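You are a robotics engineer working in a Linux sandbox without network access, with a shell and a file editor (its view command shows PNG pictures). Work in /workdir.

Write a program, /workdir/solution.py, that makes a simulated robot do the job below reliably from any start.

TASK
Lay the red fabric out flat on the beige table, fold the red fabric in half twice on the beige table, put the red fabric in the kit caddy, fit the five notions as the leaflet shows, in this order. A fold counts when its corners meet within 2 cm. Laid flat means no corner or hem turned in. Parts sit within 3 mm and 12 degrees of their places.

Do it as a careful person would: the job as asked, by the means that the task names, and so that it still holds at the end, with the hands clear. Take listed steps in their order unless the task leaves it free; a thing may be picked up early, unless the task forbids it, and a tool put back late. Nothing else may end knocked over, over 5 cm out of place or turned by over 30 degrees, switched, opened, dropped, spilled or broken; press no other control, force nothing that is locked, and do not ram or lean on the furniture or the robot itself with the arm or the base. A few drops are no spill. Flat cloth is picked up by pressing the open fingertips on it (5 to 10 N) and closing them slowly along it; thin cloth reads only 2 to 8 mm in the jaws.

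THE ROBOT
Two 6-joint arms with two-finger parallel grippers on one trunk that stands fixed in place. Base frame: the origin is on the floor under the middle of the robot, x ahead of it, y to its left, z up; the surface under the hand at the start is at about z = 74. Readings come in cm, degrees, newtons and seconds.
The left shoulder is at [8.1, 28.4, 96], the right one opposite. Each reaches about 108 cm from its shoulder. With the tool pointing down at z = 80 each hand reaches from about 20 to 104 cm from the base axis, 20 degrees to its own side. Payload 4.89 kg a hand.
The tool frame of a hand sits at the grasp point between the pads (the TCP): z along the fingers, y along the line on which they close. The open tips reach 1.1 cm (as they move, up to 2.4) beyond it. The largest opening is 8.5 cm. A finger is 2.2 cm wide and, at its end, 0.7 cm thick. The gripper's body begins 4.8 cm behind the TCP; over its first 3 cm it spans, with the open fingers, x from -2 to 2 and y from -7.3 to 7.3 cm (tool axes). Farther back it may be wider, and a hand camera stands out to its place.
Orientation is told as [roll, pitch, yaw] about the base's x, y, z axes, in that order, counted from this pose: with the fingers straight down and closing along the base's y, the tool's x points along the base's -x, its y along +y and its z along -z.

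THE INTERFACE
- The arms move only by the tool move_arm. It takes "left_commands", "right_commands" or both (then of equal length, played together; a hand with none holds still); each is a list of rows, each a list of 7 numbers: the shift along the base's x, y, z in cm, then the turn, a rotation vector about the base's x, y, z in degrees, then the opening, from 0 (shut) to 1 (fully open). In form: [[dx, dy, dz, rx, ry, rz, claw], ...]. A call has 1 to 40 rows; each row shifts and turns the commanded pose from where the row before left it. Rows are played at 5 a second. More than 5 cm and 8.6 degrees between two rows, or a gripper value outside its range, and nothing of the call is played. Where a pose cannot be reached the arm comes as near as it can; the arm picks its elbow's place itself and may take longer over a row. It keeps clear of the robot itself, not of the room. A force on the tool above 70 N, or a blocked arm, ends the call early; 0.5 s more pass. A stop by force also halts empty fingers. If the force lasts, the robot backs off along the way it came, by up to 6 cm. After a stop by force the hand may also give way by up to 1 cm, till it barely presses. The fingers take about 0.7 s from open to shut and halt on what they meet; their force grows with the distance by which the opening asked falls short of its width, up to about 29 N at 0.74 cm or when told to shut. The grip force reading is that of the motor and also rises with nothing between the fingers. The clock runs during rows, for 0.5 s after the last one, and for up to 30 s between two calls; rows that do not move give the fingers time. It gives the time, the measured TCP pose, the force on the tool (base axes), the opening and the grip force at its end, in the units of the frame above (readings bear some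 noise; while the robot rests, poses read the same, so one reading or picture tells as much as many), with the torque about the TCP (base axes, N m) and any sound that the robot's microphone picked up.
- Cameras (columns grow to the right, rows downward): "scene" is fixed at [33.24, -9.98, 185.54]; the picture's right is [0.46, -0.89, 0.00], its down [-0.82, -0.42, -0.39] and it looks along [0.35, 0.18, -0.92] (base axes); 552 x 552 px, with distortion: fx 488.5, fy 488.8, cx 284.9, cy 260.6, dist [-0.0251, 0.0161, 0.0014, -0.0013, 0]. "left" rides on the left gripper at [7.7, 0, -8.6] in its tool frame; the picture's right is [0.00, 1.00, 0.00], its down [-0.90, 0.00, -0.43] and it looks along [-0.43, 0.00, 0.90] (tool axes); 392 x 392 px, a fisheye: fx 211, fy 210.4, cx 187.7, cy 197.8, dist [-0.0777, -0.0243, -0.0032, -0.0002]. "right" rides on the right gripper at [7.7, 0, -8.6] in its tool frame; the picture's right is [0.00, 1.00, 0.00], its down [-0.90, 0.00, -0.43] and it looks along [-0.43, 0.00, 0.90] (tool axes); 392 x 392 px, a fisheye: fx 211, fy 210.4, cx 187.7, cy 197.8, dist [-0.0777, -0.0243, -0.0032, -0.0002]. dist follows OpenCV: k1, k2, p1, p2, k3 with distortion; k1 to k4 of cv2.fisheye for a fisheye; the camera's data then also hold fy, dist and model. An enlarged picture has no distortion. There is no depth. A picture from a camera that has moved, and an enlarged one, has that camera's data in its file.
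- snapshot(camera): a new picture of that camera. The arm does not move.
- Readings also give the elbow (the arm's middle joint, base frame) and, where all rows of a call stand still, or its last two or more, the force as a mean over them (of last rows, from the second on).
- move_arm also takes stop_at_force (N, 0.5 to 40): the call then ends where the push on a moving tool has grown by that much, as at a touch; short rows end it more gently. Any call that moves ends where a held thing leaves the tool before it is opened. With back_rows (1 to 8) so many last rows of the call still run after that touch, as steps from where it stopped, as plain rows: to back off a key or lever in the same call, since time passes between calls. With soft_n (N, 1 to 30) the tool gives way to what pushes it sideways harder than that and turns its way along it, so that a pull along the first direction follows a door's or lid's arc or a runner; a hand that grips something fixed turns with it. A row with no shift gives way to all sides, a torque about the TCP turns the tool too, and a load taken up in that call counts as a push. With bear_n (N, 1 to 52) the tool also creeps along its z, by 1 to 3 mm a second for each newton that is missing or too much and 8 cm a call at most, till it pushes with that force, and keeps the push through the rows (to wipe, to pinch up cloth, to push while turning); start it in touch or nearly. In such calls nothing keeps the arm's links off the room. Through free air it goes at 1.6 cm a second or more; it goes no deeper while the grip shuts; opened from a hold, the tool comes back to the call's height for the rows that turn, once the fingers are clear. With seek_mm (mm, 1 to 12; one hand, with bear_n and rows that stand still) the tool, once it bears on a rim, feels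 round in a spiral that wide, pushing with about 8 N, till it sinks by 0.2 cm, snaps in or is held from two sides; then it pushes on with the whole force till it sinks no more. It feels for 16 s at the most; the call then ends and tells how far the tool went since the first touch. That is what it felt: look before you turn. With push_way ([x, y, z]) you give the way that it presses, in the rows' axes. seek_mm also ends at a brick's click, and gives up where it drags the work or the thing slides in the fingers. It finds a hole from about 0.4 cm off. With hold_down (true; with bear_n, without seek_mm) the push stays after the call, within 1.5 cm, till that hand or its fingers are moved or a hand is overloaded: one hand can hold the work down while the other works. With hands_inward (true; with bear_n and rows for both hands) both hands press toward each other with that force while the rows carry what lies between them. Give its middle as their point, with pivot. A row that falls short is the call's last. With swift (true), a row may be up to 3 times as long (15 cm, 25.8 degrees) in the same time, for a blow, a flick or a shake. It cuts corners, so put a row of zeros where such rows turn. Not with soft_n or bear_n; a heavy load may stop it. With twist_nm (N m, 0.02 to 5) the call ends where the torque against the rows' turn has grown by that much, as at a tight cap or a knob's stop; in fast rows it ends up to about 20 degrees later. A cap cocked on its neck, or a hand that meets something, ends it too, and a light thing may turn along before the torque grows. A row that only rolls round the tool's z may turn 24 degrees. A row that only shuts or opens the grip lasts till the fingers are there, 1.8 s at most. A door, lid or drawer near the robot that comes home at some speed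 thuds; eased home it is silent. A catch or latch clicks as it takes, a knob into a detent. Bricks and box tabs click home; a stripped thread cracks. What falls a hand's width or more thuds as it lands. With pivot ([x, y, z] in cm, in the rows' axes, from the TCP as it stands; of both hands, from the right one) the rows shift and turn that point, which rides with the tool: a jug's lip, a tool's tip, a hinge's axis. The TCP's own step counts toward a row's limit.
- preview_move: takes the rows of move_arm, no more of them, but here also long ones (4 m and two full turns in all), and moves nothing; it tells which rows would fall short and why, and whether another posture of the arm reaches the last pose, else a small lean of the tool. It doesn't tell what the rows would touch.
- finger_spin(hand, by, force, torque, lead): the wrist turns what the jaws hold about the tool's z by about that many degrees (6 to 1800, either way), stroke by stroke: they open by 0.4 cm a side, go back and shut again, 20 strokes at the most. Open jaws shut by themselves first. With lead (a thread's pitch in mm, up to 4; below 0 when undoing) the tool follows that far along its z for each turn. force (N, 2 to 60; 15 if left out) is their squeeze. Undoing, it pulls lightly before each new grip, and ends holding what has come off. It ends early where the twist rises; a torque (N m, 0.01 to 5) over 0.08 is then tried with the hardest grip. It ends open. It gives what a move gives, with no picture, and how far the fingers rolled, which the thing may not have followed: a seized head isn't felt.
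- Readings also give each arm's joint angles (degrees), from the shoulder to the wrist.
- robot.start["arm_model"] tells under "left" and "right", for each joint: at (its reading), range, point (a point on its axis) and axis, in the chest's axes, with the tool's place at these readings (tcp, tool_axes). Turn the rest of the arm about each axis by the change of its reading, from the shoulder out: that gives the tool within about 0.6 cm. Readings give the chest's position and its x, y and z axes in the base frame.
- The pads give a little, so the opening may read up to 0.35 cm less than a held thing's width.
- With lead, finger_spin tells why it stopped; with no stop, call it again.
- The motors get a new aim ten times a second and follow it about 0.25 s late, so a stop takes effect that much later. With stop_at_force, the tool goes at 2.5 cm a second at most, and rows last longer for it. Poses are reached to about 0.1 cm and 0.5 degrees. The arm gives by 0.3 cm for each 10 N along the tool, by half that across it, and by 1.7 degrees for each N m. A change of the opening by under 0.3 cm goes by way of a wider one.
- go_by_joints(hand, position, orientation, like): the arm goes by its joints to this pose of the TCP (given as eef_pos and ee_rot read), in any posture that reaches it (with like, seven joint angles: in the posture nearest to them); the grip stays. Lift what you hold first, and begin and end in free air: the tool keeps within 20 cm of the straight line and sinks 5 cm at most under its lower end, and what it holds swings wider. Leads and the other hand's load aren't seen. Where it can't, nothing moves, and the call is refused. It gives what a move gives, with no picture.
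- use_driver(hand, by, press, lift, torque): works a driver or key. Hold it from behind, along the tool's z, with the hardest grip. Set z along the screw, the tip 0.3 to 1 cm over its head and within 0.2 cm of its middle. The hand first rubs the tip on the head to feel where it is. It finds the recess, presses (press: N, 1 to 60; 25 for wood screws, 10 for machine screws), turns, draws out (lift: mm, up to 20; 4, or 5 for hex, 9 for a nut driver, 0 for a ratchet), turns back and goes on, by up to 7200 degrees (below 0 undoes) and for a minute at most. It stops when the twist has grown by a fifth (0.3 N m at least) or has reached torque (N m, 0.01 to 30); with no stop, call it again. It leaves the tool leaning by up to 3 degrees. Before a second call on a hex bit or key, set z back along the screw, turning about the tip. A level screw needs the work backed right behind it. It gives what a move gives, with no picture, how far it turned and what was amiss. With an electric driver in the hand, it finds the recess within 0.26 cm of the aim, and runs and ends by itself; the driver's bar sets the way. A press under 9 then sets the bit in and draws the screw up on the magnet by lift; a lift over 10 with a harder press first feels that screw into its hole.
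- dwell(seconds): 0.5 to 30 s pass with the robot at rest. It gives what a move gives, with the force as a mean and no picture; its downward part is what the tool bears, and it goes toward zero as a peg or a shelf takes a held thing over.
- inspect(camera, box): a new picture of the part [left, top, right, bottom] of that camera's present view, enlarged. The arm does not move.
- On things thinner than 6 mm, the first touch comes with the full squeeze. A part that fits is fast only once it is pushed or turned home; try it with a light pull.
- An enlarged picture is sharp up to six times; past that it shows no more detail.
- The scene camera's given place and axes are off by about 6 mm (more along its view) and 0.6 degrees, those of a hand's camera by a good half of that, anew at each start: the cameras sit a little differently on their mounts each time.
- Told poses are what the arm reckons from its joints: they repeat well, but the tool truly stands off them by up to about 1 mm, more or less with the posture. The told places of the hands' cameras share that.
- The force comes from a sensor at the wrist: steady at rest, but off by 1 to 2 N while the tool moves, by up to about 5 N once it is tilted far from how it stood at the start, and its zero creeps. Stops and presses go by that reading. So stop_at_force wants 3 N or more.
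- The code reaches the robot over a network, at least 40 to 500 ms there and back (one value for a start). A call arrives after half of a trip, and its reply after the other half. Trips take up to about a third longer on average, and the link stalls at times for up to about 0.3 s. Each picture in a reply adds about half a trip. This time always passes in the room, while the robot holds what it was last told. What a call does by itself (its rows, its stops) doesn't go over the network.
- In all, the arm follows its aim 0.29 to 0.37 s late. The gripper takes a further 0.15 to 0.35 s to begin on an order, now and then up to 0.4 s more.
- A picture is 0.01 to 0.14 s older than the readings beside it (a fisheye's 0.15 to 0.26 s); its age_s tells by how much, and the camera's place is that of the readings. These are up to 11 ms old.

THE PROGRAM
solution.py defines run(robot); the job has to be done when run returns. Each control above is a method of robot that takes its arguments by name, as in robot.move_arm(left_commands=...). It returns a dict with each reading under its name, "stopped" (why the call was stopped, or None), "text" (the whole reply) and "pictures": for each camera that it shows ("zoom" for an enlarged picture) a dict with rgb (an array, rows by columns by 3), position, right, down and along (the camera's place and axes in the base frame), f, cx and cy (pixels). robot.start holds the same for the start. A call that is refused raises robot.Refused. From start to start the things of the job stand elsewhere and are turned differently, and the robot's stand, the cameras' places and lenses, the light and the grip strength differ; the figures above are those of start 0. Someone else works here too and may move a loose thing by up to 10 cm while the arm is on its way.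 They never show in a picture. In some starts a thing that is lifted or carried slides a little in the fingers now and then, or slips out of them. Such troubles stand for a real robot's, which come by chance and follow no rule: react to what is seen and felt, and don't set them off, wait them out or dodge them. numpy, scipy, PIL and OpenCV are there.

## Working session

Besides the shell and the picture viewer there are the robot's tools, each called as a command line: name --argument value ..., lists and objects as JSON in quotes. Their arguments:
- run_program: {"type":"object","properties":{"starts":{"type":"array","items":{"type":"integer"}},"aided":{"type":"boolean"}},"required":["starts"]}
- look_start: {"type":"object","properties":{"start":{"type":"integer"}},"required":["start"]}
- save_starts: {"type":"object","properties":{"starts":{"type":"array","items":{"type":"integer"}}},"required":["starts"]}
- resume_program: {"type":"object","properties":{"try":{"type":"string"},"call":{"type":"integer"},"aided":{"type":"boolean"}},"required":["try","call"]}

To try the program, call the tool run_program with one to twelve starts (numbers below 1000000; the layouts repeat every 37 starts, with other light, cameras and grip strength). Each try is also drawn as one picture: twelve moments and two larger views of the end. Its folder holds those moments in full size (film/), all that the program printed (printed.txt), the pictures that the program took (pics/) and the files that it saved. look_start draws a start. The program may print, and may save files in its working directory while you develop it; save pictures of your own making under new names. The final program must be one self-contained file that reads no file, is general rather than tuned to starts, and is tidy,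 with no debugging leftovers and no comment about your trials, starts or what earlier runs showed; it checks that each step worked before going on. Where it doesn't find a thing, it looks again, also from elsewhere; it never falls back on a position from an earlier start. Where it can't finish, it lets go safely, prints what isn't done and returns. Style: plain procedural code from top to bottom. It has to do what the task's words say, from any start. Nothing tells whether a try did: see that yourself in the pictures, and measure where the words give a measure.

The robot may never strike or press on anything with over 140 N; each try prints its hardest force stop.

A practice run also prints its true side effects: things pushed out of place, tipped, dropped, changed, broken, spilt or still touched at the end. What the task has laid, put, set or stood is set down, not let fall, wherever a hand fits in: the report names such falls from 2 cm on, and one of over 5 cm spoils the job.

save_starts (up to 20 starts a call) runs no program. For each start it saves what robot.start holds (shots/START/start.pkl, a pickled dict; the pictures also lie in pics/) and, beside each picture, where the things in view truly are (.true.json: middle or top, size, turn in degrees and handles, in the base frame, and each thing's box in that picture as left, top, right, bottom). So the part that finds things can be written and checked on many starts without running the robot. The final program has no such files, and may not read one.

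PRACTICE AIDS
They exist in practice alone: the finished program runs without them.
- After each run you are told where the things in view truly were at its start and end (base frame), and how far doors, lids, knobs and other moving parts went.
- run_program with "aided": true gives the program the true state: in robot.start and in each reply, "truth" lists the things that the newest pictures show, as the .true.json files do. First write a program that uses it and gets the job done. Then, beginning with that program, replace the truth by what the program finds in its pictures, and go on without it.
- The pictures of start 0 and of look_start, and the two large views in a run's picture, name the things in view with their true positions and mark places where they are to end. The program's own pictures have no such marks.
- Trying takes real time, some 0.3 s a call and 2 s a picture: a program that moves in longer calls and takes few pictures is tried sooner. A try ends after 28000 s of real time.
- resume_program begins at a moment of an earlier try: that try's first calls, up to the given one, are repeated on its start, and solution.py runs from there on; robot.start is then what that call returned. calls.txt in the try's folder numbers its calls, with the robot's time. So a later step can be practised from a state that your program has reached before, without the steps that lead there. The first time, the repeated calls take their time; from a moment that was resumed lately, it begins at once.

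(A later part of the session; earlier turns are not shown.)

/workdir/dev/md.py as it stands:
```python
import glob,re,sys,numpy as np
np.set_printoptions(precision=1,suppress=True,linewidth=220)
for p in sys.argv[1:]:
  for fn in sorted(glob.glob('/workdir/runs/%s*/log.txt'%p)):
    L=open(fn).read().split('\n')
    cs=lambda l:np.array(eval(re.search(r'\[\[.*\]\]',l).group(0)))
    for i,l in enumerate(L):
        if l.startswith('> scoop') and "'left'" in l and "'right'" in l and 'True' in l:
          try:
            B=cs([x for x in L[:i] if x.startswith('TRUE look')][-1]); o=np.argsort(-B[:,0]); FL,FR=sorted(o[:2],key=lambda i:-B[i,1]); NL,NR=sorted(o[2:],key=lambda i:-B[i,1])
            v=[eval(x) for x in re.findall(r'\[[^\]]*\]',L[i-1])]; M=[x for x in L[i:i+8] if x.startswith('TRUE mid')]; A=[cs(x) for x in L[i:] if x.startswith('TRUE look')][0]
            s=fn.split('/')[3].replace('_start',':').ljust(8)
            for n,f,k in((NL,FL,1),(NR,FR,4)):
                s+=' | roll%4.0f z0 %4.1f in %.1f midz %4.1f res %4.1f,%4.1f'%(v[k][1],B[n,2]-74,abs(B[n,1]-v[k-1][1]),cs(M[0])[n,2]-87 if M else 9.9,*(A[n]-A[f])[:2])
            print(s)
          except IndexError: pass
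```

run_program --starts '[20,21,22,23,24,26,28,30,120,128,149,153]' --aided true

```text
start 20: the program ran to its end; ended at 946 s after 460 calls; force stops 0; side effects: none; picture: runs/084_start20/film.png
truly, at the start (base frame, cm): red fabric middle [55.2, -18.9, 76.2], its own corners [[63.0, -24.6, 74.1], [63.0, -8.6, 77.0], [58.2, -21.0, 79.0], [46.9, -27.3, 74.1]], 21% lying open; beige table top [81.5, 17.0, 74.0], turned 90.0 degrees; kit caddy top [70.3, 20.0, 75.1], turned -90.0 degrees; fabric glue pen middle [41.9, 38.6, 75.0], turned -1.0 degrees; round tape measure middle [45.8, 25.8, 75.4], turned -90.0 degrees; brass thimble middle [59.0, 0.4, 75.1], turned 86.0 degrees; pincushion middle [51.4, -7.4, 76.0], turned 140.0 degrees; chalk liner middle [45.8, 17.0, 77.3], turned 114.0 degrees; black class mat middle [61.0, 20.0, 74.1], turned -90.0 degrees; kit caddy middle [66.2, 20.0, 76.0], turned -90.0 degrees
truly, at the end (base frame, cm): red fabric middle [56.0, -21.4, 74.1], its own corners [[70.7, -44.1, 74.1], [70.7, 1.2, 74.2], [41.0, 1.4, 74.4], [41.0, -43.8, 74.1]], 100% lying open; beige table top [81.5, 17.0, 74.0], turned 90.0 degrees; kit caddy top [70.3, 20.0, 75.1], turned -90.0 degrees; fabric glue pen middle [41.9, 38.6, 75.0], turned -1.0 degrees; round tape measure middle [45.8, 25.8, 75.4], turned -90.0 degrees; brass thimble middle [60.5, 40.1, 75.1], turned 86.0 degrees; pincushion middle [45.6, 10.1, 76.3], turned 124.0 degrees; chalk liner middle [45.8, 17.0, 77.3], turned 114.0 degrees; leaflet middle [95.5, -4.1, 87.3], turned -96.0 degrees
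Beginning anew with the fabric, as the fabric lies out of reach.
Beginning anew with the fabric, as the fabric lies out of reach.
Beginning anew with the fabric, as the fabric lies out of reach.
EXC

start 21: the program ran to its end; ended at 727 s after 317 calls; force stops 0; side effects: kit fabric is still touched; picture: runs/084_start21/film.png
truly, at the start (base frame, cm): red fabric middle [62.3, -6.4, 76.4], its own corners [[69.4, -11.3, 74.1], [65.4, 5.0, 75.5], [62.1, -10.0, 78.4], [60.3, -21.4, 74.1]], 19% lying open; beige table top [86.5, 32.0, 74.0], turned 90.0 degrees; kit caddy top [75.3, 35.0, 75.1], turned -90.0 degrees; fabric glue pen middle [56.8, 68.3, 77.6], turned 37.0 degrees; round tape measure middle [46.5, 34.7, 75.4], turned -25.0 degrees; brass thimble middle [45.5, 27.5, 75.4], turned -174.0 degrees; pincushion middle [57.2, 9.3, 76.0], turned -14.0 degrees; chalk liner middle [52.9, 17.4, 77.0], turned -66.0 degrees; black class mat middle [66.0, 35.0, 74.1], turned -90.0 degrees; kit caddy middle [71.2, 35.0, 76.0], turned -90.0 degrees
truly, at the end (base frame, cm): red fabric middle [68.6, -9.6, 114.0], its own corners [[69.0, -12.7, 89.1], [71.4, -7.0, 113.5], [67.5, -5.4, 138.0], [75.7, -8.7, 99.0]], 9% lying open; beige table top [86.5, 32.0, 74.0], turned 90.0 degrees; kit caddy top [75.3, 35.0, 75.1], turned -90.0 degrees; fabric glue pen middle [56.8, 68.3, 77.6], turned 37.0 degrees; round tape measure middle [46.5, 34.7, 75.4], turned -25.0 degrees; brass thimble middle [45.5, 27.5, 75.4], turned -174.0 degrees; pincushion middle [50.7, 41.1, 76.3], turned -13.0 degrees; chalk liner middle [52.7, 25.1, 77.3], turned -66.0 degrees
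EXC

start 22: the program ran to its end; ended at 721 s after 354 calls; force stops 0; side effects: kit fabric is still touched; picture: runs/084_start22/film.png
truly, at the start (base frame, cm): red fabric middle [66.3, -5.8, 76.3], its own corners [[72.5, -11.8, 74.5], [66.4, 3.4, 74.5], [66.1, -8.3, 77.8], [61.2, -21.2, 74.1]], 19% lying open; beige table top [86.5, 32.0, 74.0], turned 90.0 degrees; kit caddy top [75.3, 35.0, 75.1], turned -90.0 degrees; fabric glue pen middle [53.3, 63.5, 77.6], turned -51.0 degrees; round tape measure middle [51.3, 45.2, 75.4], turned 47.0 degrees; brass thimble middle [54.1, 37.8, 75.4], turned 140.0 degrees; pincushion middle [51.4, 8.8, 76.0], turned -26.0 degrees; chalk liner middle [48.4, 54.2, 77.0], turned 28.0 degrees; black class mat middle [66.0, 35.0, 74.1], turned -90.0 degrees; kit caddy middle [71.2, 35.0, 76.0], turned -90.0 degrees
truly, at the end (base frame, cm): red fabric middle [66.7, -14.9, 114.9], its own corners [[71.5, -17.9, 99.9], [64.7, -17.4, 141.7], [68.4, -3.8, 117.4], [65.9, -18.0, 89.8]], 11% lying open; beige table top [86.5, 32.0, 74.0], turned 90.0 degrees; kit caddy top [75.3, 35.0, 75.1], turned -90.0 degrees; fabric glue pen middle [53.3, 63.5, 77.6], turned -51.0 degrees; round tape measure middle [51.3, 45.2, 75.4], turned 47.0 degrees; brass thimble middle [54.1, 37.8, 75.4], turned 140.0 degrees; pincushion middle [50.6, 25.0, 76.3], turned -26.0 degrees; chalk liner middle [48.4, 54.2, 77.0], turned 28.0 degrees; black class mat middle [66.0, 35.0, 74.1], turned -90.0 degrees; kit caddy middle [71.2, 35.0, 76.0], turned -90.0 degrees
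Spreading the fabric anew, as the hanging fabric wasn't seen.
EXC

start 23: the program ran to its end; ended at 614 s after 322 calls; force stops 0; side effects: none; picture: runs/084_start23/film.png
truly, at the start (base frame, cm): red fabric middle [73.8, -3.6, 76.3], its own corners [[79.4, -9.2, 75.4], [71.8, 7.5, 74.8], [75.6, -7.5, 79.2], [71.4, -19.8, 74.1]], 18% lying open; beige table top [96.5, 32.0, 74.0], turned 90.0 degrees; kit caddy top [85.3, 35.0, 75.1], turned -90.0 degrees; fabric glue pen middle [56.8, 48.5, 77.9], turned -90.0 degrees; round tape measure middle [62.0, 40.0, 75.4], turned 148.0 degrees; brass thimble middle [77.9, 55.6, 75.1], turned 72.0 degrees; pincushion middle [60.8, 27.9, 76.3], turned -90.0 degrees; chalk liner middle [64.3, 0.9, 77.0], turned -151.0 degrees; black class mat middle [76.0, 35.0, 74.1], turned -90.0 degrees; kit caddy middle [81.2, 35.0, 76.0], turned -90.0 degrees
truly, at the end (base frame, cm): red fabric middle [85.6, 35.3, 75.5], its own corners [[78.6, 24.9, 75.4], [78.3, 24.8, 75.1], [79.1, 25.1, 75.2], [78.9, 24.1, 75.4]], 26% lying open; beige table top [96.5, 32.0, 74.0], turned 90.0 degrees; kit caddy top [85.4, 35.0, 75.1], turned -90.0 degrees; fabric glue pen middle [56.8, 48.5, 77.9], turned -90.0 degrees; round tape measure middle [62.0, 40.0, 75.4], turned 148.0 degrees; brass thimble middle [77.9, 55.6, 75.1], turned 72.0 degrees; pincushion middle [60.8, 27.9, 76.3], turned -90.0 degrees; chalk liner middle [63.7, 55.0, 77.0], turned -147.0 degrees; kit caddy middle [81.2, 35.0, 76.0], turned -90.0 degrees; black class mat middle [76.0, 35.0, 74.1], turned -90.0 degrees; leaflet middle [114.9, 16.5, 87.3], turned -84.0 degrees

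start 24: the program ran to its end; ended at 738 s after 364 calls; force stops 0; side effects: kit fabric is still touched; picture: runs/084_start24/film.png
truly, at the start (base frame, cm): red fabric middle [59.9, -18.8, 76.4], its own corners [[67.9, -21.5, 76.1], [56.1, -4.4, 74.8], [66.9, -20.2, 76.8], [61.0, -31.7, 74.1]], 19% lying open; beige table top [86.5, 27.0, 74.0], turned 90.0 degrees; kit caddy top [75.3, 30.0, 75.1], turned -90.0 degrees; fabric glue pen middle [49.9, 19.5, 77.9], turned -87.0 degrees; round tape measure middle [55.0, 58.6, 75.1], turned -151.0 degrees; brass thimble middle [44.6, 32.2, 75.4], turned -41.0 degrees; pincushion middle [50.1, 8.2, 76.0], turned 29.0 degrees; chalk liner middle [50.2, 26.0, 77.3], turned -166.0 degrees; black class mat middle [66.0, 30.0, 74.1], turned -90.0 degrees; kit caddy middle [71.2, 30.0, 76.0], turned -90.0 degrees
truly, at the end (base frame, cm): red fabric middle [66.0, -14.2, 114.1], its own corners [[67.0, -11.8, 138.8], [71.5, -10.1, 98.7], [60.3, -14.7, 88.8], [67.3, -20.9, 116.1]], 9% lying open; beige table top [86.5, 27.0, 74.0], turned 90.0 degrees; kit caddy top [75.4, 30.0, 75.1], turned -90.0 degrees; fabric glue pen middle [49.9, 19.5, 77.9], turned -87.0 degrees; round tape measure middle [55.0, 58.6, 75.1], turned -151.0 degrees; brass thimble middle [44.6, 32.2, 75.4], turned -41.0 degrees; pincushion middle [50.7, 36.0, 76.3], turned 29.0 degrees; chalk liner middle [50.2, 26.0, 77.3], turned -166.0 degrees
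EXC

start 26: the program ran to its end; ended at 744 s after 366 calls; force stops 0; side effects: none; picture: runs/084_start26/film.png
truly, at the start (base frame, cm): red fabric middle [85.2, -16.7, 75.9], its own corners [[92.2, -22.4, 74.5], [87.3, -2.5, 74.1], [90.6, -12.9, 78.7], [78.9, -32.0, 74.1]], 23% lying open; beige table top [101.5, 22.0, 74.0], turned 90.0 degrees; kit caddy top [90.3, 25.0, 75.1], turned -90.0 degrees; fabric glue pen middle [61.1, 47.2, 77.6], turned -33.0 degrees; round tape measure middle [70.4, 48.6, 75.1], turned -65.0 degrees; brass thimble middle [64.3, 29.1, 75.4], turned 83.0 degrees; pincushion middle [68.7, 0.0, 76.0], turned 60.0 degrees; chalk liner middle [62.2, 43.2, 74.7], turned 178.0 degrees; black class mat middle [81.0, 25.0, 74.1], turned -90.0 degrees; kit caddy middle [86.2, 25.0, 76.0], turned -90.0 degrees
truly, at the end (base frame, cm): red fabric middle [91.2, 24.9, 75.5], its own corners [[83.2, 15.3, 75.4], [83.3, 14.8, 75.1], [84.0, 14.7, 75.3], [83.7, 13.9, 75.4]], 26% lying open; beige table top [101.5, 22.0, 74.0], turned 90.0 degrees; kit caddy top [90.4, 25.0, 75.1], turned -90.0 degrees; fabric glue pen middle [61.1, 47.2, 77.6], turned -33.0 degrees; round tape measure middle [70.4, 48.6, 75.1], turned -65.0 degrees; brass thimble middle [64.3, 29.1, 75.4], turned 83.0 degrees; pincushion middle [65.5, 14.9, 76.3], turned 60.0 degrees; chalk liner middle [62.2, 43.2, 74.7], turned 178.0 degrees; kit caddy middle [86.2, 25.0, 76.0], turned -90.0 degrees; black class mat middle [81.0, 25.0, 74.1], turned -90.0 degrees; leaflet middle [117.9, 6.1, 87.3], turned -86.0 degrees

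start 28: the program ran to its end; ended at 768 s after 369 calls; force stops 0; side effects: kit fabric is still touched; picture: runs/084_start28/film.png
truly, at the start (base frame, cm): red fabric middle [59.3, -16.8, 76.3], its own corners [[64.8, -22.2, 75.9], [58.8, -7.2, 75.9], [59.0, -20.3, 78.3], [58.1, -32.8, 74.2]], 19% lying open; beige table top [81.5, 22.0, 74.0], turned 90.0 degrees; kit caddy top [70.3, 25.0, 75.1], turned -90.0 degrees; fabric glue pen middle [40.4, 16.6, 77.9], turned 151.0 degrees; round tape measure middle [45.8, 39.3, 75.4], turned -76.0 degrees; brass thimble middle [40.7, 5.9, 75.1], turned 52.0 degrees; pincushion middle [41.9, 27.2, 76.3], turned -118.0 degrees; chalk liner middle [47.6, 26.1, 77.3], turned 102.0 degrees; kit caddy middle [66.2, 25.0, 76.0], turned -90.0 degrees; black class mat middle [61.0, 25.0, 74.1], turned -90.0 degrees; leaflet middle [97.4, 6.5, 87.3], turned -83.0 degrees
truly, at the end (base frame, cm): red fabric middle [52.5, -20.7, 97.9], its own corners [[52.6, -44.0, 107.5], [48.1, -4.8, 88.5], [52.5, -0.6, 106.1], [53.2, -34.4, 84.9]], 28% lying open; kit caddy top [70.3, 25.0, 75.1], turned -90.0 degrees; fabric glue pen middle [40.4, 16.6, 77.9], turned 151.0 degrees; round tape measure middle [45.8, 39.3, 75.4], turned -76.0 degrees; brass thimble middle [47.6, 15.1, 75.4], turned 53.0 degrees; pincushion middle [41.9, 27.2, 76.3], turned -118.0 degrees; chalk liner middle [47.6, 26.1, 77.3], turned 102.0 degrees; kit caddy middle [66.2, 25.0, 76.0], turned -90.0 degrees
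EXC

start 30: the program ran to its end; ended at 625 s after 326 calls; force stops 0; side effects: none; picture: runs/084_start30/film.png
truly, at the start (base frame, cm): red fabric middle [61.5, -1.6, 76.1], its own corners [[69.3, -6.0, 74.1], [60.0, 9.2, 74.9], [61.5, -6.3, 79.3], [62.9, -17.6, 74.1]], 21% lying open; beige table top [86.5, 37.0, 74.0], turned 90.0 degrees; kit caddy top [75.3, 40.0, 75.1], turned -90.0 degrees; fabric glue pen middle [46.9, 31.4, 77.9], turned 39.0 degrees; round tape measure middle [47.3, 46.1, 75.4], turned -169.0 degrees; brass thimble middle [53.3, 63.0, 75.1], turned -157.0 degrees; pincushion middle [60.8, 19.5, 76.0], turned -113.0 degrees; chalk liner middle [58.8, 73.8, 77.0], turned 167.0 degrees; kit caddy middle [71.2, 40.0, 76.0], turned -90.0 degrees; black class mat middle [66.0, 40.0, 74.1], turned -90.0 degrees
truly, at the end (base frame, cm): red fabric middle [75.8, 40.2, 75.4], its own corners [[68.1, 30.0, 76.0], [68.2, 29.9, 75.1], [68.3, 29.8, 75.2], [68.4, 29.6, 75.4]], 26% lying open; beige table top [86.5, 37.0, 74.0], turned 90.0 degrees; kit caddy top [75.4, 40.0, 75.1], turned -90.0 degrees; fabric glue pen middle [46.9, 31.4, 77.9], turned 39.0 degrees; round tape measure middle [47.3, 46.1, 75.4], turned -169.0 degrees; brass thimble middle [53.3, 63.0, 75.1], turned -157.0 degrees; pincushion middle [50.7, 38.0, 76.3], turned -113.0 degrees; chalk liner middle [58.8, 73.8, 77.0], turned 167.0 degrees; kit caddy middle [71.2, 40.0, 76.0], turned -90.0 degrees; black class mat middle [66.0, 40.0, 74.1], turned -90.0 degrees; leaflet middle [100.6, 16.4, 87.3], turned -88.0 degrees

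start 120: the program ran to its end; ended at 859 s after 381 calls; force stops 0; side effects: kit fabric is still touched; picture: runs/084_start120/film.png
truly, at the start (base frame, cm): red fabric middle [53.2, -10.6, 76.4], its own corners [[60.4, -14.6, 75.0], [51.5, -0.4, 75.9], [52.6, -14.8, 79.1], [56.3, -26.0, 74.5]], 19% lying open; beige table top [81.5, 27.0, 74.0], turned 90.0 degrees; kit caddy top [70.3, 30.0, 75.1], turned -90.0 degrees; fabric glue pen middle [51.5, 3.9, 77.6], turned 109.0 degrees; round tape measure middle [41.2, 40.6, 75.4], turned -107.0 degrees; brass thimble middle [49.1, 28.9, 75.4], turned -84.0 degrees; pincushion middle [43.1, 22.3, 76.3], turned -18.0 degrees; chalk liner middle [60.8, 8.2, 77.0], turned 90.0 degrees; kit caddy middle [66.2, 30.0, 76.0], turned -90.0 degrees; black class mat middle [61.0, 30.0, 74.1], turned -90.0 degrees; leaflet middle [98.5, 15.0, 87.3], turned -88.0 degrees
truly, at the end (base frame, cm): red fabric middle [70.0, 30.4, 75.6], its own corners [[65.2, 23.1, 79.4], [65.2, 19.6, 75.8], [64.0, 21.6, 77.5], [64.1, 22.3, 78.7]], 25% lying open; beige table top [81.5, 27.0, 74.0], turned 90.0 degrees; kit caddy top [70.3, 30.0, 75.1], turned -90.0 degrees; fabric glue pen middle [43.5, 29.9, 77.9], turned 109.0 degrees; round tape measure middle [41.2, 40.6, 75.4], turned -107.0 degrees; brass thimble middle [49.1, 28.9, 75.4], turned -84.0 degrees; pincushion middle [43.1, 22.3, 76.3], turned -18.0 degrees; chalk liner middle [47.5, 34.0, 77.3], turned 89.0 degrees; kit caddy middle [66.2, 30.0, 76.0], turned -90.0 degrees; black class mat middle [61.0, 30.0, 74.1], turned -90.0 degrees; leaflet middle [98.5, 15.0, 87.3], turned -88.0 degrees
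EXC

start 128: the program ran to its end; ended at 606 s after 320 calls; force stops 0; side effects: none; picture: runs/084_start128/film.png
truly, at the start (base frame, cm): red fabric middle [78.4, -24.2, 76.4], its own corners [[87.4, -27.1, 75.1], [73.5, -16.4, 75.6], [82.8, -26.3, 77.5], [82.9, -38.8, 74.1]], 18% lying open; beige table top [96.5, 22.0, 74.0], turned 90.0 degrees; kit caddy top [85.3, 25.0, 75.1], turned -90.0 degrees; fabric glue pen middle [57.5, 11.3, 77.9], turned 66.0 degrees; round tape measure middle [57.6, 31.3, 75.4], turned -57.0 degrees; brass thimble middle [59.0, 53.5, 75.1], turned 107.0 degrees; pincushion middle [69.3, -4.4, 76.0], turned 141.0 degrees; chalk liner middle [61.6, 18.0, 77.3], turned -96.0 degrees; black class mat middle [76.0, 25.0, 74.1], turned -90.0 degrees; kit caddy middle [81.2, 25.0, 76.0], turned -90.0 degrees
truly, at the end (base frame, cm): red fabric middle [85.8, 25.3, 75.6], its own corners [[78.4, 15.0, 75.8], [78.1, 15.2, 75.1], [78.9, 15.3, 75.7], [79.2, 14.4, 75.8]], 26% lying open; beige table top [96.5, 22.0, 74.0], turned 90.0 degrees; kit caddy top [85.4, 25.0, 75.1], turned -90.0 degrees; fabric glue pen middle [57.5, 11.3, 77.9], turned 66.0 degrees; round tape measure middle [57.6, 31.3, 75.4], turned -57.0 degrees; brass thimble middle [59.0, 53.5, 75.1], turned 107.0 degrees; pincushion middle [67.6, 44.9, 76.0], turned 141.0 degrees; chalk liner middle [61.6, 18.0, 77.3], turned -96.0 degrees; kit caddy middle [81.2, 25.0, 76.0], turned -90.0 degrees; black class mat middle [76.0, 25.0, 74.1], turned -90.0 degrees; leaflet middle [111.0, 5.4, 87.3], turned -94.0 degrees

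start 149: the program ran to its end; ended at 852 s after 355 calls; force stops 0; side effects: kit fabric is still touched; picture: runs/084_start149/film.png
truly, at the start (base frame, cm): red fabric middle [60.2, -6.3, 76.2], its own corners [[67.5, -11.2, 74.6], [58.5, 4.8, 74.6], [62.2, -9.7, 78.7], [61.6, -21.8, 74.1]], 20% lying open; beige table top [81.5, 32.0, 74.0], turned 90.0 degrees; kit caddy top [70.3, 35.0, 75.1], turned -90.0 degrees; fabric glue pen middle [53.1, 55.3, 77.6], turned -159.0 degrees; round tape measure middle [45.8, 40.8, 75.4], turned -90.0 degrees; brass thimble middle [47.3, 64.6, 75.1], turned 3.0 degrees; pincushion middle [43.0, 26.6, 76.3], turned -43.0 degrees; chalk liner middle [48.3, 33.8, 77.3], turned 168.0 degrees; kit caddy middle [66.2, 35.0, 76.0], turned -90.0 degrees; black class mat middle [61.0, 35.0, 74.1], turned -90.0 degrees
truly, at the end (base frame, cm): red fabric middle [59.5, -6.4, 74.6], its own corners [[66.5, 3.1, 77.5], [65.5, 4.2, 74.4], [66.8, 4.5, 74.6], [66.6, 2.8, 77.1]], 26% lying open; beige table top [81.5, 32.0, 74.0], turned 90.0 degrees; kit caddy top [70.3, 35.0, 75.1], turned -90.0 degrees; fabric glue pen middle [53.1, 55.3, 77.6], turned -159.0 degrees; round tape measure middle [45.8, 40.8, 75.4], turned -90.0 degrees; brass thimble middle [47.3, 64.6, 75.1], turned 3.0 degrees; pincushion middle [43.0, 26.6, 76.3], turned -43.0 degrees; chalk liner middle [48.3, 33.8, 77.3], turned 168.0 degrees; black class mat middle [61.0, 35.0, 74.1], turned -90.0 degrees; kit caddy middle [66.2, 35.0, 76.0], turned -90.0 degrees; leaflet middle [97.0, 12.2, 87.3], turned -81.0 degrees
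EXC

start 153: the program ran to its end; ended at 671 s after 355 calls; force stops 0; side effects: none; picture: runs/084_start153/film.png
truly, at the start (base frame, cm): red fabric middle [72.8, 0.6, 76.4], its own corners [[78.7, -5.5, 74.7], [77.2, 11.6, 74.3], [72.8, -5.3, 79.0], [64.8, -12.8, 74.1]], 20% lying open; beige table top [96.5, 37.0, 74.0], turned 90.0 degrees; kit caddy top [85.3, 40.0, 75.1], turned -90.0 degrees; fabric glue pen middle [58.1, 21.1, 75.0], turned -176.0 degrees; round tape measure middle [58.9, 53.8, 75.4], turned -94.0 degrees; brass thimble middle [74.1, 58.0, 75.1], turned 150.0 degrees; pincushion middle [66.5, 9.0, 76.0], turned 58.0 degrees; chalk liner middle [60.4, 38.7, 77.3], turned -69.0 degrees; black class mat middle [76.0, 40.0, 74.1], turned -90.0 degrees; kit caddy middle [81.2, 40.0, 76.0], turned -90.0 degrees
truly, at the end (base frame, cm): red fabric middle [85.6, 40.1, 75.5], its own corners [[78.3, 29.7, 75.6], [78.4, 29.7, 75.2], [79.1, 30.1, 75.4], [78.8, 29.2, 75.5]], 26% lying open; beige table top [96.5, 37.0, 74.0], turned 90.0 degrees; kit caddy top [85.4, 40.0, 75.1], turned -90.0 degrees; fabric glue pen middle [58.6, 44.0, 77.9], turned -173.0 degrees; round tape measure middle [58.9, 53.8, 75.4], turned -94.0 degrees; brass thimble middle [74.1, 58.0, 75.1], turned 150.0 degrees; pincushion middle [60.5, 29.9, 76.3], turned 43.0 degrees; chalk liner middle [60.4, 38.7, 77.3], turned -69.0 degrees; kit caddy middle [81.2, 40.0, 76.0], turned -90.0 degrees; black class mat middle [76.0, 40.0, 74.1], turned -90.0 degrees; leaflet middle [112.5, 21.6, 87.3], turned -102.0 degrees
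```

```bash
cd /workdir; python3 dev/sm.py 084 | sed -E 's/ d-?[0-9.]+\[[^]]*\]//g; s/ \[[-0-9.,]*\]\[[0-9.]*,\[[-0-9.,]*\]\]//g' | tr -d '\n' | sed -E 's/(real[0-9]+)/\1\n/g' ; python3 dev/st.py 084; python3 dev/md.py 084
```

```text
120:PCD49CD49-PH42     FLAT@464  size[46.25, 28.93]     FLAT@593 SSS real1383128
:PCD49CD49-PH41     FLAT@356 SSS real1131149
:PCD49CD49-PH42UUPPH42     FLAT@685 SS real1401153
:PCD49CD49-PH41     FLAT@415 SSS real115820
:PCD48CD49-PH43     FLAT@469 ppp     FLAT@654 ppp     FLAT@827 ppp real138021
:PCD49CD49XPPH40PPH0CD49XPpPH36CD49XPPH40 real138222
:PCD49CD49XPPH40     FLAT@377 SS size[25.16, 17.97]PPCD0CD47 real139423
:PCD49CD49-PH42     FLAT@365 SSS real110424
:PCD49CD49-PH43     FLAT@370 SSSPPCD49 real138426
:PCD49CD49-PH43     FLAT@422 SSS real122428
:PCD49CD49-PH41PPH39     FLAT@598 S None[0.73,[-0.6,-1.3]] REJPC real138230
:PCD49CD49-PH41     FLAT@366 SSS real1115
084:120 F1 L 0.0,-0.6 R 0.1, 0.7 > L 0.0,-0.6 R 0.3, 0.3 |F2 1.5> -0.1,-0.4 -0.5, 0.9 -0.4, 0.6 =1.4 |turn 1.3
084:128 F1 L-0.7,-0.4 R-0.3, 0.8 > L-0.6,-0.4 R-0.2, 0.7 |F2 1.4> -0.6,-0.2 -0.9, 0.5 -0.4, 0.3 =1.1 |turn 1.2 |tray 1.8> -0.8,-0.1 -1.1, 0.8 -0.3, 0.2 =1.5
084:149 F1 L-1.3,-0.4 R-0.3, 0.4 > L-1.4,-0.5 R-0.2, 0.1
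084:153 F1 L-0.7,-0.7 R-0.2, 0.6 > L-0.6,-0.6 R-0.3, 0.5 |F2 0.9> -0.7,-0.5 -0.4, 0.3 -0.2, 0.2 =0.9 |turn 1.0 |tray 1.2> -0.7,-0.4 -0.4, 0.5  0.1, 0.0 =1.0
084:22  F1 L-0.2,-1.1 R-0.2, 0.5 > L 0.1, 0.2 R 0.2,-0.3 |F2 2.3>  0.2, 0.8  3.4, 3.0  2.7, 1.7 =4.5
084:23  F1 L-0.4,-0.6 R-0.1, 0.3 > L-0.5,-0.5 R-0.1, 0.3 |F2 1.6> -0.5,-0.4 -0.5, 1.0 -0.2, 0.5 =1.4 |turn 1.5 |tray 1.0> -0.8,-0.3 -0.6, 0.7 -0.3,-0.1 =1.0
084:24  F1 L 0.0,-0.4 R-1.5, 3.3 > L 0.0,-0.4 R-1.7, 3.1 |F2 2.6> -0.1,-0.3 -2.5,-0.9 -0.9, 0.9 =2.7 |turn 2.6 |tray 8.8>  0.0,-0.6 -8.6, 0.3 -6.3, 0.7 =8.8
084:26  F1 L-0.3,-0.7 R-0.4, 0.3 > L-0.4,-0.6 R-0.4, 0.3 |F2 1.4> -0.7,-0.2 -0.8, 0.9 -0.1,-0.3 =1.4 |turn 1.4 |tray 1.6> -0.7, 0.1 -0.4, 0.9  0.1,-0.5 =1.5
084:28  F1 L-1.1,-0.7 R 1.2, 2.2 > L-1.0,-0.5 R 1.2, 2.1
084:30  F1 L 0.1,-0.4 R-1.1, 2.4 > L 0.1,-0.4 R-0.4, 1.2 |F2 1.2>  0.1,-0.1 -0.3, 0.5 -0.3, 0.3 =0.8 |turn 0.9 |tray 1.2> -0.1, 0.1 -0.2, 0.3  0.1,-0.1 =0.9Traceback (most recent call last):
  File "/workdir/dev/md.py", line 11, in <module>
    v=[eval(x) for x in re.findall(r'\[[^\]]*\]',L[i-1])]; M=[x for x in L[i:i+8] if x.startswith('TRUE mid')]; A=[cs(x) for x in L[i:] if x.startswith('TRUE look')][0]
       ~~~~^^^
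  File "<string>", line 1
    [[66.0, -34.3, 74.1]
    ^
SyntaxError: '[' was never closed
```

```bash
cd /workdir; wc -l src/*.py; cat src/e_fold.py
```

```text
  262 src/a_base.py
  166 src/b_scene.py
  334 src/c_notions.py
  514 src/d_spread.py
  278 src/e_fold.py
   42 src/f_run.py
 1596 total


# ---------------------------------------------------------------- folding and stowing the fabric

OVERHANG = 1.7  # how far a hem is slid over the table's edge, so that a finger gets under it
OFF_MIDDLE = 2.0  # the packet is gripped this much nearer its four loose corners, so that none of them flops over


def print_at(corner, near, far, height):
    """The fabric's print in the square from near to far inside a corner, its rows along the long hem; its points."""
    long, short = sorted((heading(corner["inward"] + turn) for turn in (-45, 45)), key=lambda way: abs(way[0]))
    steps = np.arange(near, far, 0.1)
    points = above(corner["place"], height) + steps[:, None, None] * [*long, 0] + steps[:, None] * [*short, 0]
    red, green, _ = cv2.split(sample(KNOWN["view"], KNOWN["view"]["rgb"], points))
    return cv2.GaussianBlur(green / (red + 5), (0, 0), 1.5), points


def note_prints(line):
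    """Remember the print at each corner of the flat fabric: by it, a corner is found on top of other layers."""
    KNOWN["prints"] = {(way, hand): print_at(corner, 0.5, 5.5, 0.2)[0]
                       for way in (1, -1) for hand, corner in straight_hem(line, way).items()}


def corner_offset(which, expected, height):
    """How far one of the fabric's own corners lies from where it is expected; None if it isn't there whole."""
    shown, points = print_at(expected, -4, 9.5, height)
    likeness = cv2.matchTemplate(shown[5:, 5:], KNOWN["prints"][which], cv2.TM_CCOEFF_NORMED)
    best = np.unravel_index(likeness.argmax(), likeness.shape)
    return points[best][:2] - expected["place"] if likeness[best] > 0.88 else None


def hem_grip(point, inward, tilt, roll, gap=0.0, flip=-90):
    """The waypoint that puts the lower finger's inner tip on a point, the fingers tilted toward inward."""
    leaning = lean(inward, tilt, inward)
    turned = leaning * rpy(roll=roll) * rpy(yaw=flip)
    offset = leaning.apply([gap / 2, 0, 1.1 * abs(np.sin(np.radians(roll)))])
    return point + offset + tip_reach(gap) * turned.apply(UP), turned, gap


def scoop_ways(edge, inward, tilt, roll, flip=-90):
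    """Ways to a hem that juts over the table's edge: one brings a finger up under it, one shuts the jaws on it.

    The steeper the fingers, the wider they open to clear the table and the sooner they rise to lift the hem.
    """
    def waypoint(inside, height, gap):
        return hem_grip(above(edge[:2] + inside * heading(inward), height), inward, tilt, roll, gap, flip)

    wide, short = np.interp(tilt, (30, 45), (8, 6)), np.interp(tilt, (30, 45), (1.4, 0.45))
    steps = ((-4, 3), (-3.6, -2.6), (-short, -2.8), (-0.45, -0.5), (-0.3, 0.5), (0.3, 0.75))
    under = [waypoint(*step, wide) for step in steps]
    gaps = [*np.linspace(wide, 0, round(1.5 * wide)), 0]
    return under, [(*waypoint(0.3, 0.75, before)[:2], gap) for before, gap in zip(gaps, gaps[1:])]


def scoop(ways):
    """Take hems from the table's edge along each hand's pair of ways; unless all hands hold, back out again."""
    move({hand: [rise(hand, 12), (under[0][0] + 6 * UP, *under[0][1:]), under[0]] for hand, (under, _) in ways.items()})
    move({hand: under for hand, (under, _) in ways.items()}, step=1, rest=1)
    move({hand: shut for hand, (_, shut) in ways.items()}, rest=3)
    if all(map(holds_fabric, ways)):
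        return True
    move({hand: [*shut[::-1], (), (), under[0]] for hand, (under, shut) in ways.items()}, step=1)
    return False


def first_reachable(hand, plans):
    """Of some plans (scoop ways, then a further way), the first that the arm can follow."""
    for (under, shut), way in plans:
        if reachable({hand: [rise(hand, 12), *under, (under[1][0] - 0.8, *under[1][1:]), shut[-1], *way]}):
            return (under, shut), way
    raise RuntimeError("the fabric lies out of reach")


def lay_hem_down(hands, inward):
    """Open the jaws a little and sweep on, so that the hem slips out and falls flat."""
    move({hand: [(None, None, 2.1)] for hand in hands}, rest=3)
    ways = {}
    for hand in hands:
        beyond = position(hand) + [*(4 * heading(inward)), 0.7]
        ways[hand] = [eased(hand, place, orientation(hand)) for place in (beyond, beyond + 5 * UP)]
    move(ways, step=1)


def hem_turn(end, landing, side, tilt, back, roll):
    """The plan to scoop up the near hem close to its end and to turn it over in an arc till it is at landing."""
    y = end - side * (2.3 - 1.4 * np.tan(np.radians(roll)))
    arc = []
    for share in np.linspace(0, 1, 11)[1:]:
        point = on_table(0.3 + (landing - 0.3) * share, y, 0.8 + 10.5 * np.sin(np.pi * share))
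        arc.append(hem_grip(point, 0, tilt - (tilt + back) * share, roll * side, flip=-90 * side))
    return scoop_ways(on_table(0, y), 0, tilt, roll * side, -90 * side), arc


def corner_drag(hand, corner):
    """How far along x a far corner has moved from that place, as the hand over it sees."""
    middle = corner - (0, 2 * SIDE[hand])
    points = grid(middle - (4, 1), middle + (2, 1), 0.2, 0.1)
    patch = fabric_patch(snapshot(hand), points)
    return np.median(patch.sum(0)) * 0.1 - 4 - BLUR if patch[0].any() else 0


def aimed_anew(hand, arc, corner):
    """The rest of an arc, corrected for fabric that the closing jaws have drawn over the table's edge."""
    shifts = np.linspace(0, 1.5 * corner_drag(hand, corner), len(arc) + 1)[1:]
    aimed = [(place + (shift, 0, 0), *rest) for shift, (place, *rest) in zip(shifts, arc)]
    return aimed if reachable({hand: aimed}) else arc


def fold_lengthwise(line):
    """Fold the near long hem onto the far one. Gives the fabric's outline afterward."""
    deep = box_of(line, 0)[2]
    slide_hem(straight_hem(line, -1), -OVERHANG, -1)
    line = look_at_fabric()
    move({hand: stand_by(hand) for hand in HANDS})
    far_hem, ways, arcs = straight_hem(line, 1), {}, {}
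    for hand, side in SIDE.items():
        corner = far_hem[hand]["place"] - KNOWN["table"]
        overhang = deep - corner[0]
        if abs(overhang - OVERHANG) > 0.8:
            return line
        ways[hand], arcs[hand] = first_reachable(hand, [
            hem_turn(corner[1], corner[0] - overhang - 1.0, side, tilt, back, roll)
            for tilt, back in ((45, 20), (38, 10), (30, 0)) for roll in (0, 15, -15, 30, -30, 45)])
    if scoop(ways):
        move({hand: arcs[hand][:6] for hand in HANDS}, step=1.5, rest=2)
        move({hand: aimed_anew(hand, arcs[hand][6:], far_hem[hand]["place"]) for hand in HANDS}, step=1.5, rest=1)
        lay_hem_down(HANDS, 0)
        iron_hems(look_at_fabric(), [1])
    return look_at_fabric()


def fold_crosswise(line):
    """Fold the strip's right end onto its left end. Gives the fabric's outline afterward."""
    middle, turn, long, _ = box_of(line, 90)
    goal = above((middle[0], KNOWN["table"][1] + 3.8 - OVERHANG), 0)
    slide({"right": (middle + (3.8 - long / 2) * heading(turn), goal, turn)}, WIDE, 90 - turn)
    line = look_at_fabric()
    middle, turn, long, _ = box_of(line, 90)
    end = middle + long / 2 * heading(turn)
    lying = (end[1] - KNOWN["table"][1]) / heading(turn)[1]
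    if abs(long - lying - OVERHANG) > 0.8:
        return line
    move({"left": stand_by("left")})
    edge, landing = end - lying * heading(turn), lying - OVERHANG - 0.85
    peel = [(2, 4, 55), (8, 7, 55), (22, 9, 55), (landing - 5.4, 6, 55), (landing - 1.4, 3.5, 55),
            (landing, 1.6, 50), (landing, 1.55, 12), (landing, 1.5, -25)]
    ways, way = first_reachable("right", [
        (scoop_ways(edge, turn, 55, roll),
         [hem_grip(above(edge + inside * heading(turn), height), turn, tilt, roll) for inside, height, tilt in peel])
        for roll in (0, -15, -30, 15, -45)])
    if scoop({"right": ways}):
        move({"right": way}, step=1.5, rest=1)
        lay_hem_down(["right"], turn)
        iron("left", straight_hem(look_at_fabric(), 1)["left"])
    return look_at_fabric()


def has_size(line, folds):
    """Whether the fabric covers the rectangle that so many folds leave, and hardly more."""
    turn, size = box_of(line, 90)[1], (LONG / folds, SHORT / 2)
    excess = np.ptp(line @ np.transpose([heading(turn), heading(turn + 90)]), axis=0) - size
    most = (2.3, 1.1) if folds == 1 else (1.7, 1.6)
    return np.all(excess < most) and np.all(excess > (-1.5, -1.2)) and area_of(line) > 0.9 * np.prod(size)


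def corners_meet(line, which, onto, height, slack):
    """Whether one of the fabric's own corners lies on top, within slack (x, y) of a corner of the outline, and no
    other layer's tip shows nearby. Once the print has failed several times, the outline alone has to do.
    """
    corner = straight_hem(line, onto[0])[onto[1]]
    offset = corner_offset(which, corner, height)
    if offset is None:
        KNOWN["unseen"] += 1
        return KNOWN["unseen"] > 3
    stray = any(1.6 < length(tip["place"] - corner["place"] - offset) < 11.5 for tip in tips_of(line))
    return not stray and np.all(abs(offset) < slack)


def fold_twice(line):
    """Fold the flat fabric in half twice. Gives its outline, or None if a fold came out untidy."""
    note_prints(line)
    line = fold_lengthwise(line)
    if not (has_size(line, 1) and all(corners_meet(line, (-1, hand), (1, hand), 0.4, (1.7, 1.1)) for hand in HANDS)):
        return None
    for _ in range(3):
        if has_size(line, 1):
            line = fold_crosswise(line)
    even = has_size(line, 2) and corners_meet(line, (1, "right"), (1, "left"), 0.9, (1.2, 1.5))
    return line if even else None


def take_packet(line, open_end):
    """Turn the packet's open end over the table's edge and grip all its layers. Gives its way into the tray."""
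    middle, turn, long, _ = box_of(line, open_end)
    slide({"left": (middle + (long / 2 - 9) * heading(turn), on_table(8.3 - OVERHANG, LANE + 14), turn - 270)},
          WIDE, 180 - turn)
    middle, turn, _, _ = box_of(look_at_fabric(), 0)
    move({"right": stand_by("right")})
    middle += OFF_MIDDLE * heading(turn + 90)
    edge = middle + (KNOWN["table"][0] - middle[0]) / heading(turn)[0] * heading(turn)
    lift = [(above(edge + (x, 0), height), turn, tilt) for x, height, tilt in ((2, 6, 30), (7, 16, 10), (17, 27, 0))]
    caddy = KNOWN["caddy"]
    lay = [(placed(caddy, above((TRAY_MIDDLE - OFF_MIDDLE + (height - 1) / 9, y), height)), caddy[2] + 90, tilt)
           for y, height, tilt in ((11, 27, 0), (12, 21.5, 0), (8, 19, 5), (3, 16, 15), (-4, 9.5, 25), (-7.7, 2.2, 32))]
    ways, way = first_reachable("left", [
        (scoop_ways(edge, turn, 45, roll), [eased("left", *hem_grip(*pose, roll)[:2]) for pose in lift + lay])
        for roll in (0, 15, 30)])
    return way if scoop({"left": ways}) else None


def let_packet_go():
    """Open the jaws and draw the lower finger out by way of the loose corners, so that none is left curled under."""
    turned = rpy(yaw=KNOWN["caddy"][2])
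    move({"left": [(position("left") + turned.apply((0, 0, 0.3)), None, 2.1)]}, rest=3)
    way = turned.apply([(-3.6, 0, 0), (-4.8, -1.5, 0.6), (-5, -2.8, 3), (-5, -3, 10)])
    move({"left": position("left") + way}, step=0.8)


def look_at_tray():
    """The outline of the fabric in and around the caddy, or None."""
    tray = placed(KNOWN["caddy"], above((TRAY_MIDDLE, 0), TRAY_FLOOR))
    move({"left": [rise("left", 16)]})
    hover("left", tray + (6, 0, 22), rpy())
    KNOWN["view"] = snapshot("left")
    return fabric_outline(KNOWN["view"], tray - (30, 25, 0), tray + (20, 30, 0), TRAY_FLOOR + 0.7)


def lies_in_tray(line):
    if line is None:
        return False
    axes = np.transpose([heading(KNOWN["caddy"][2]), heading(KNOWN["caddy"][2] + 90)])
    inside = np.all(abs((line - KNOWN["caddy"][:2]) @ axes - (TRAY_MIDDLE, 0)) < (10.5, HALF_WIDTH))
    return inside and has_size(line, 2)


def fetch_fabric():
    """Take fabric that lies badly in or by the caddy back to the free part of the table."""
    for inward in (-90, 0, -45):
        line = look_at_tray()
        if line is None:
            return
        if pinch("left", dict(place=line.mean(0), inward=inward), 0, TRAY_FLOOR):
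            move({"left": [rise("left", 25), rise("left", 50)]}, step=2)
            move({"left": [eased("left", on_table(19, LANE, 50), orientation("left"))]}, step=2)
            put_fabric_down()
            return


def stow_packet(line):
    """Lay the folded fabric in the caddy's tray. Tells whether it lies there, still folded."""
    find_caddy()
    way = take_packet(line, 90) or take_packet(look_at_fabric(), 180) or take_packet(look_at_fabric(), 180)
    if not way:
        return False
    move({"left": way}, step=1.5, rest=1)
    let_packet_go()
    line = look_at_tray()
    if lies_in_tray(line):
        iron("left", straight_hem(line, -1)["right"], TRAY_FLOOR)
        line = look_at_tray()
    return lies_in_tray(line) and corners_meet(line, (1, "right"), (-1, "right"), 1.9, (1.4, 1.5))


def put_fabric_away():
    """Lay the fabric flat, fold it and put it in the tray; where a step comes out untidy, begin anew."""
    for _ in range(8):
        line = spread_fabric()
        try:
            line = fold_twice(line)
            if line is None:
                continue
            if stow_packet(line):
                return
        except RuntimeError as trouble:
            print(f"Beginning anew with the fabric, as {trouble}.")
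            put_fabric_down()
        fetch_fabric()
    raise RuntimeError("the fabric wouldn't come into the tray evenly folded")
```

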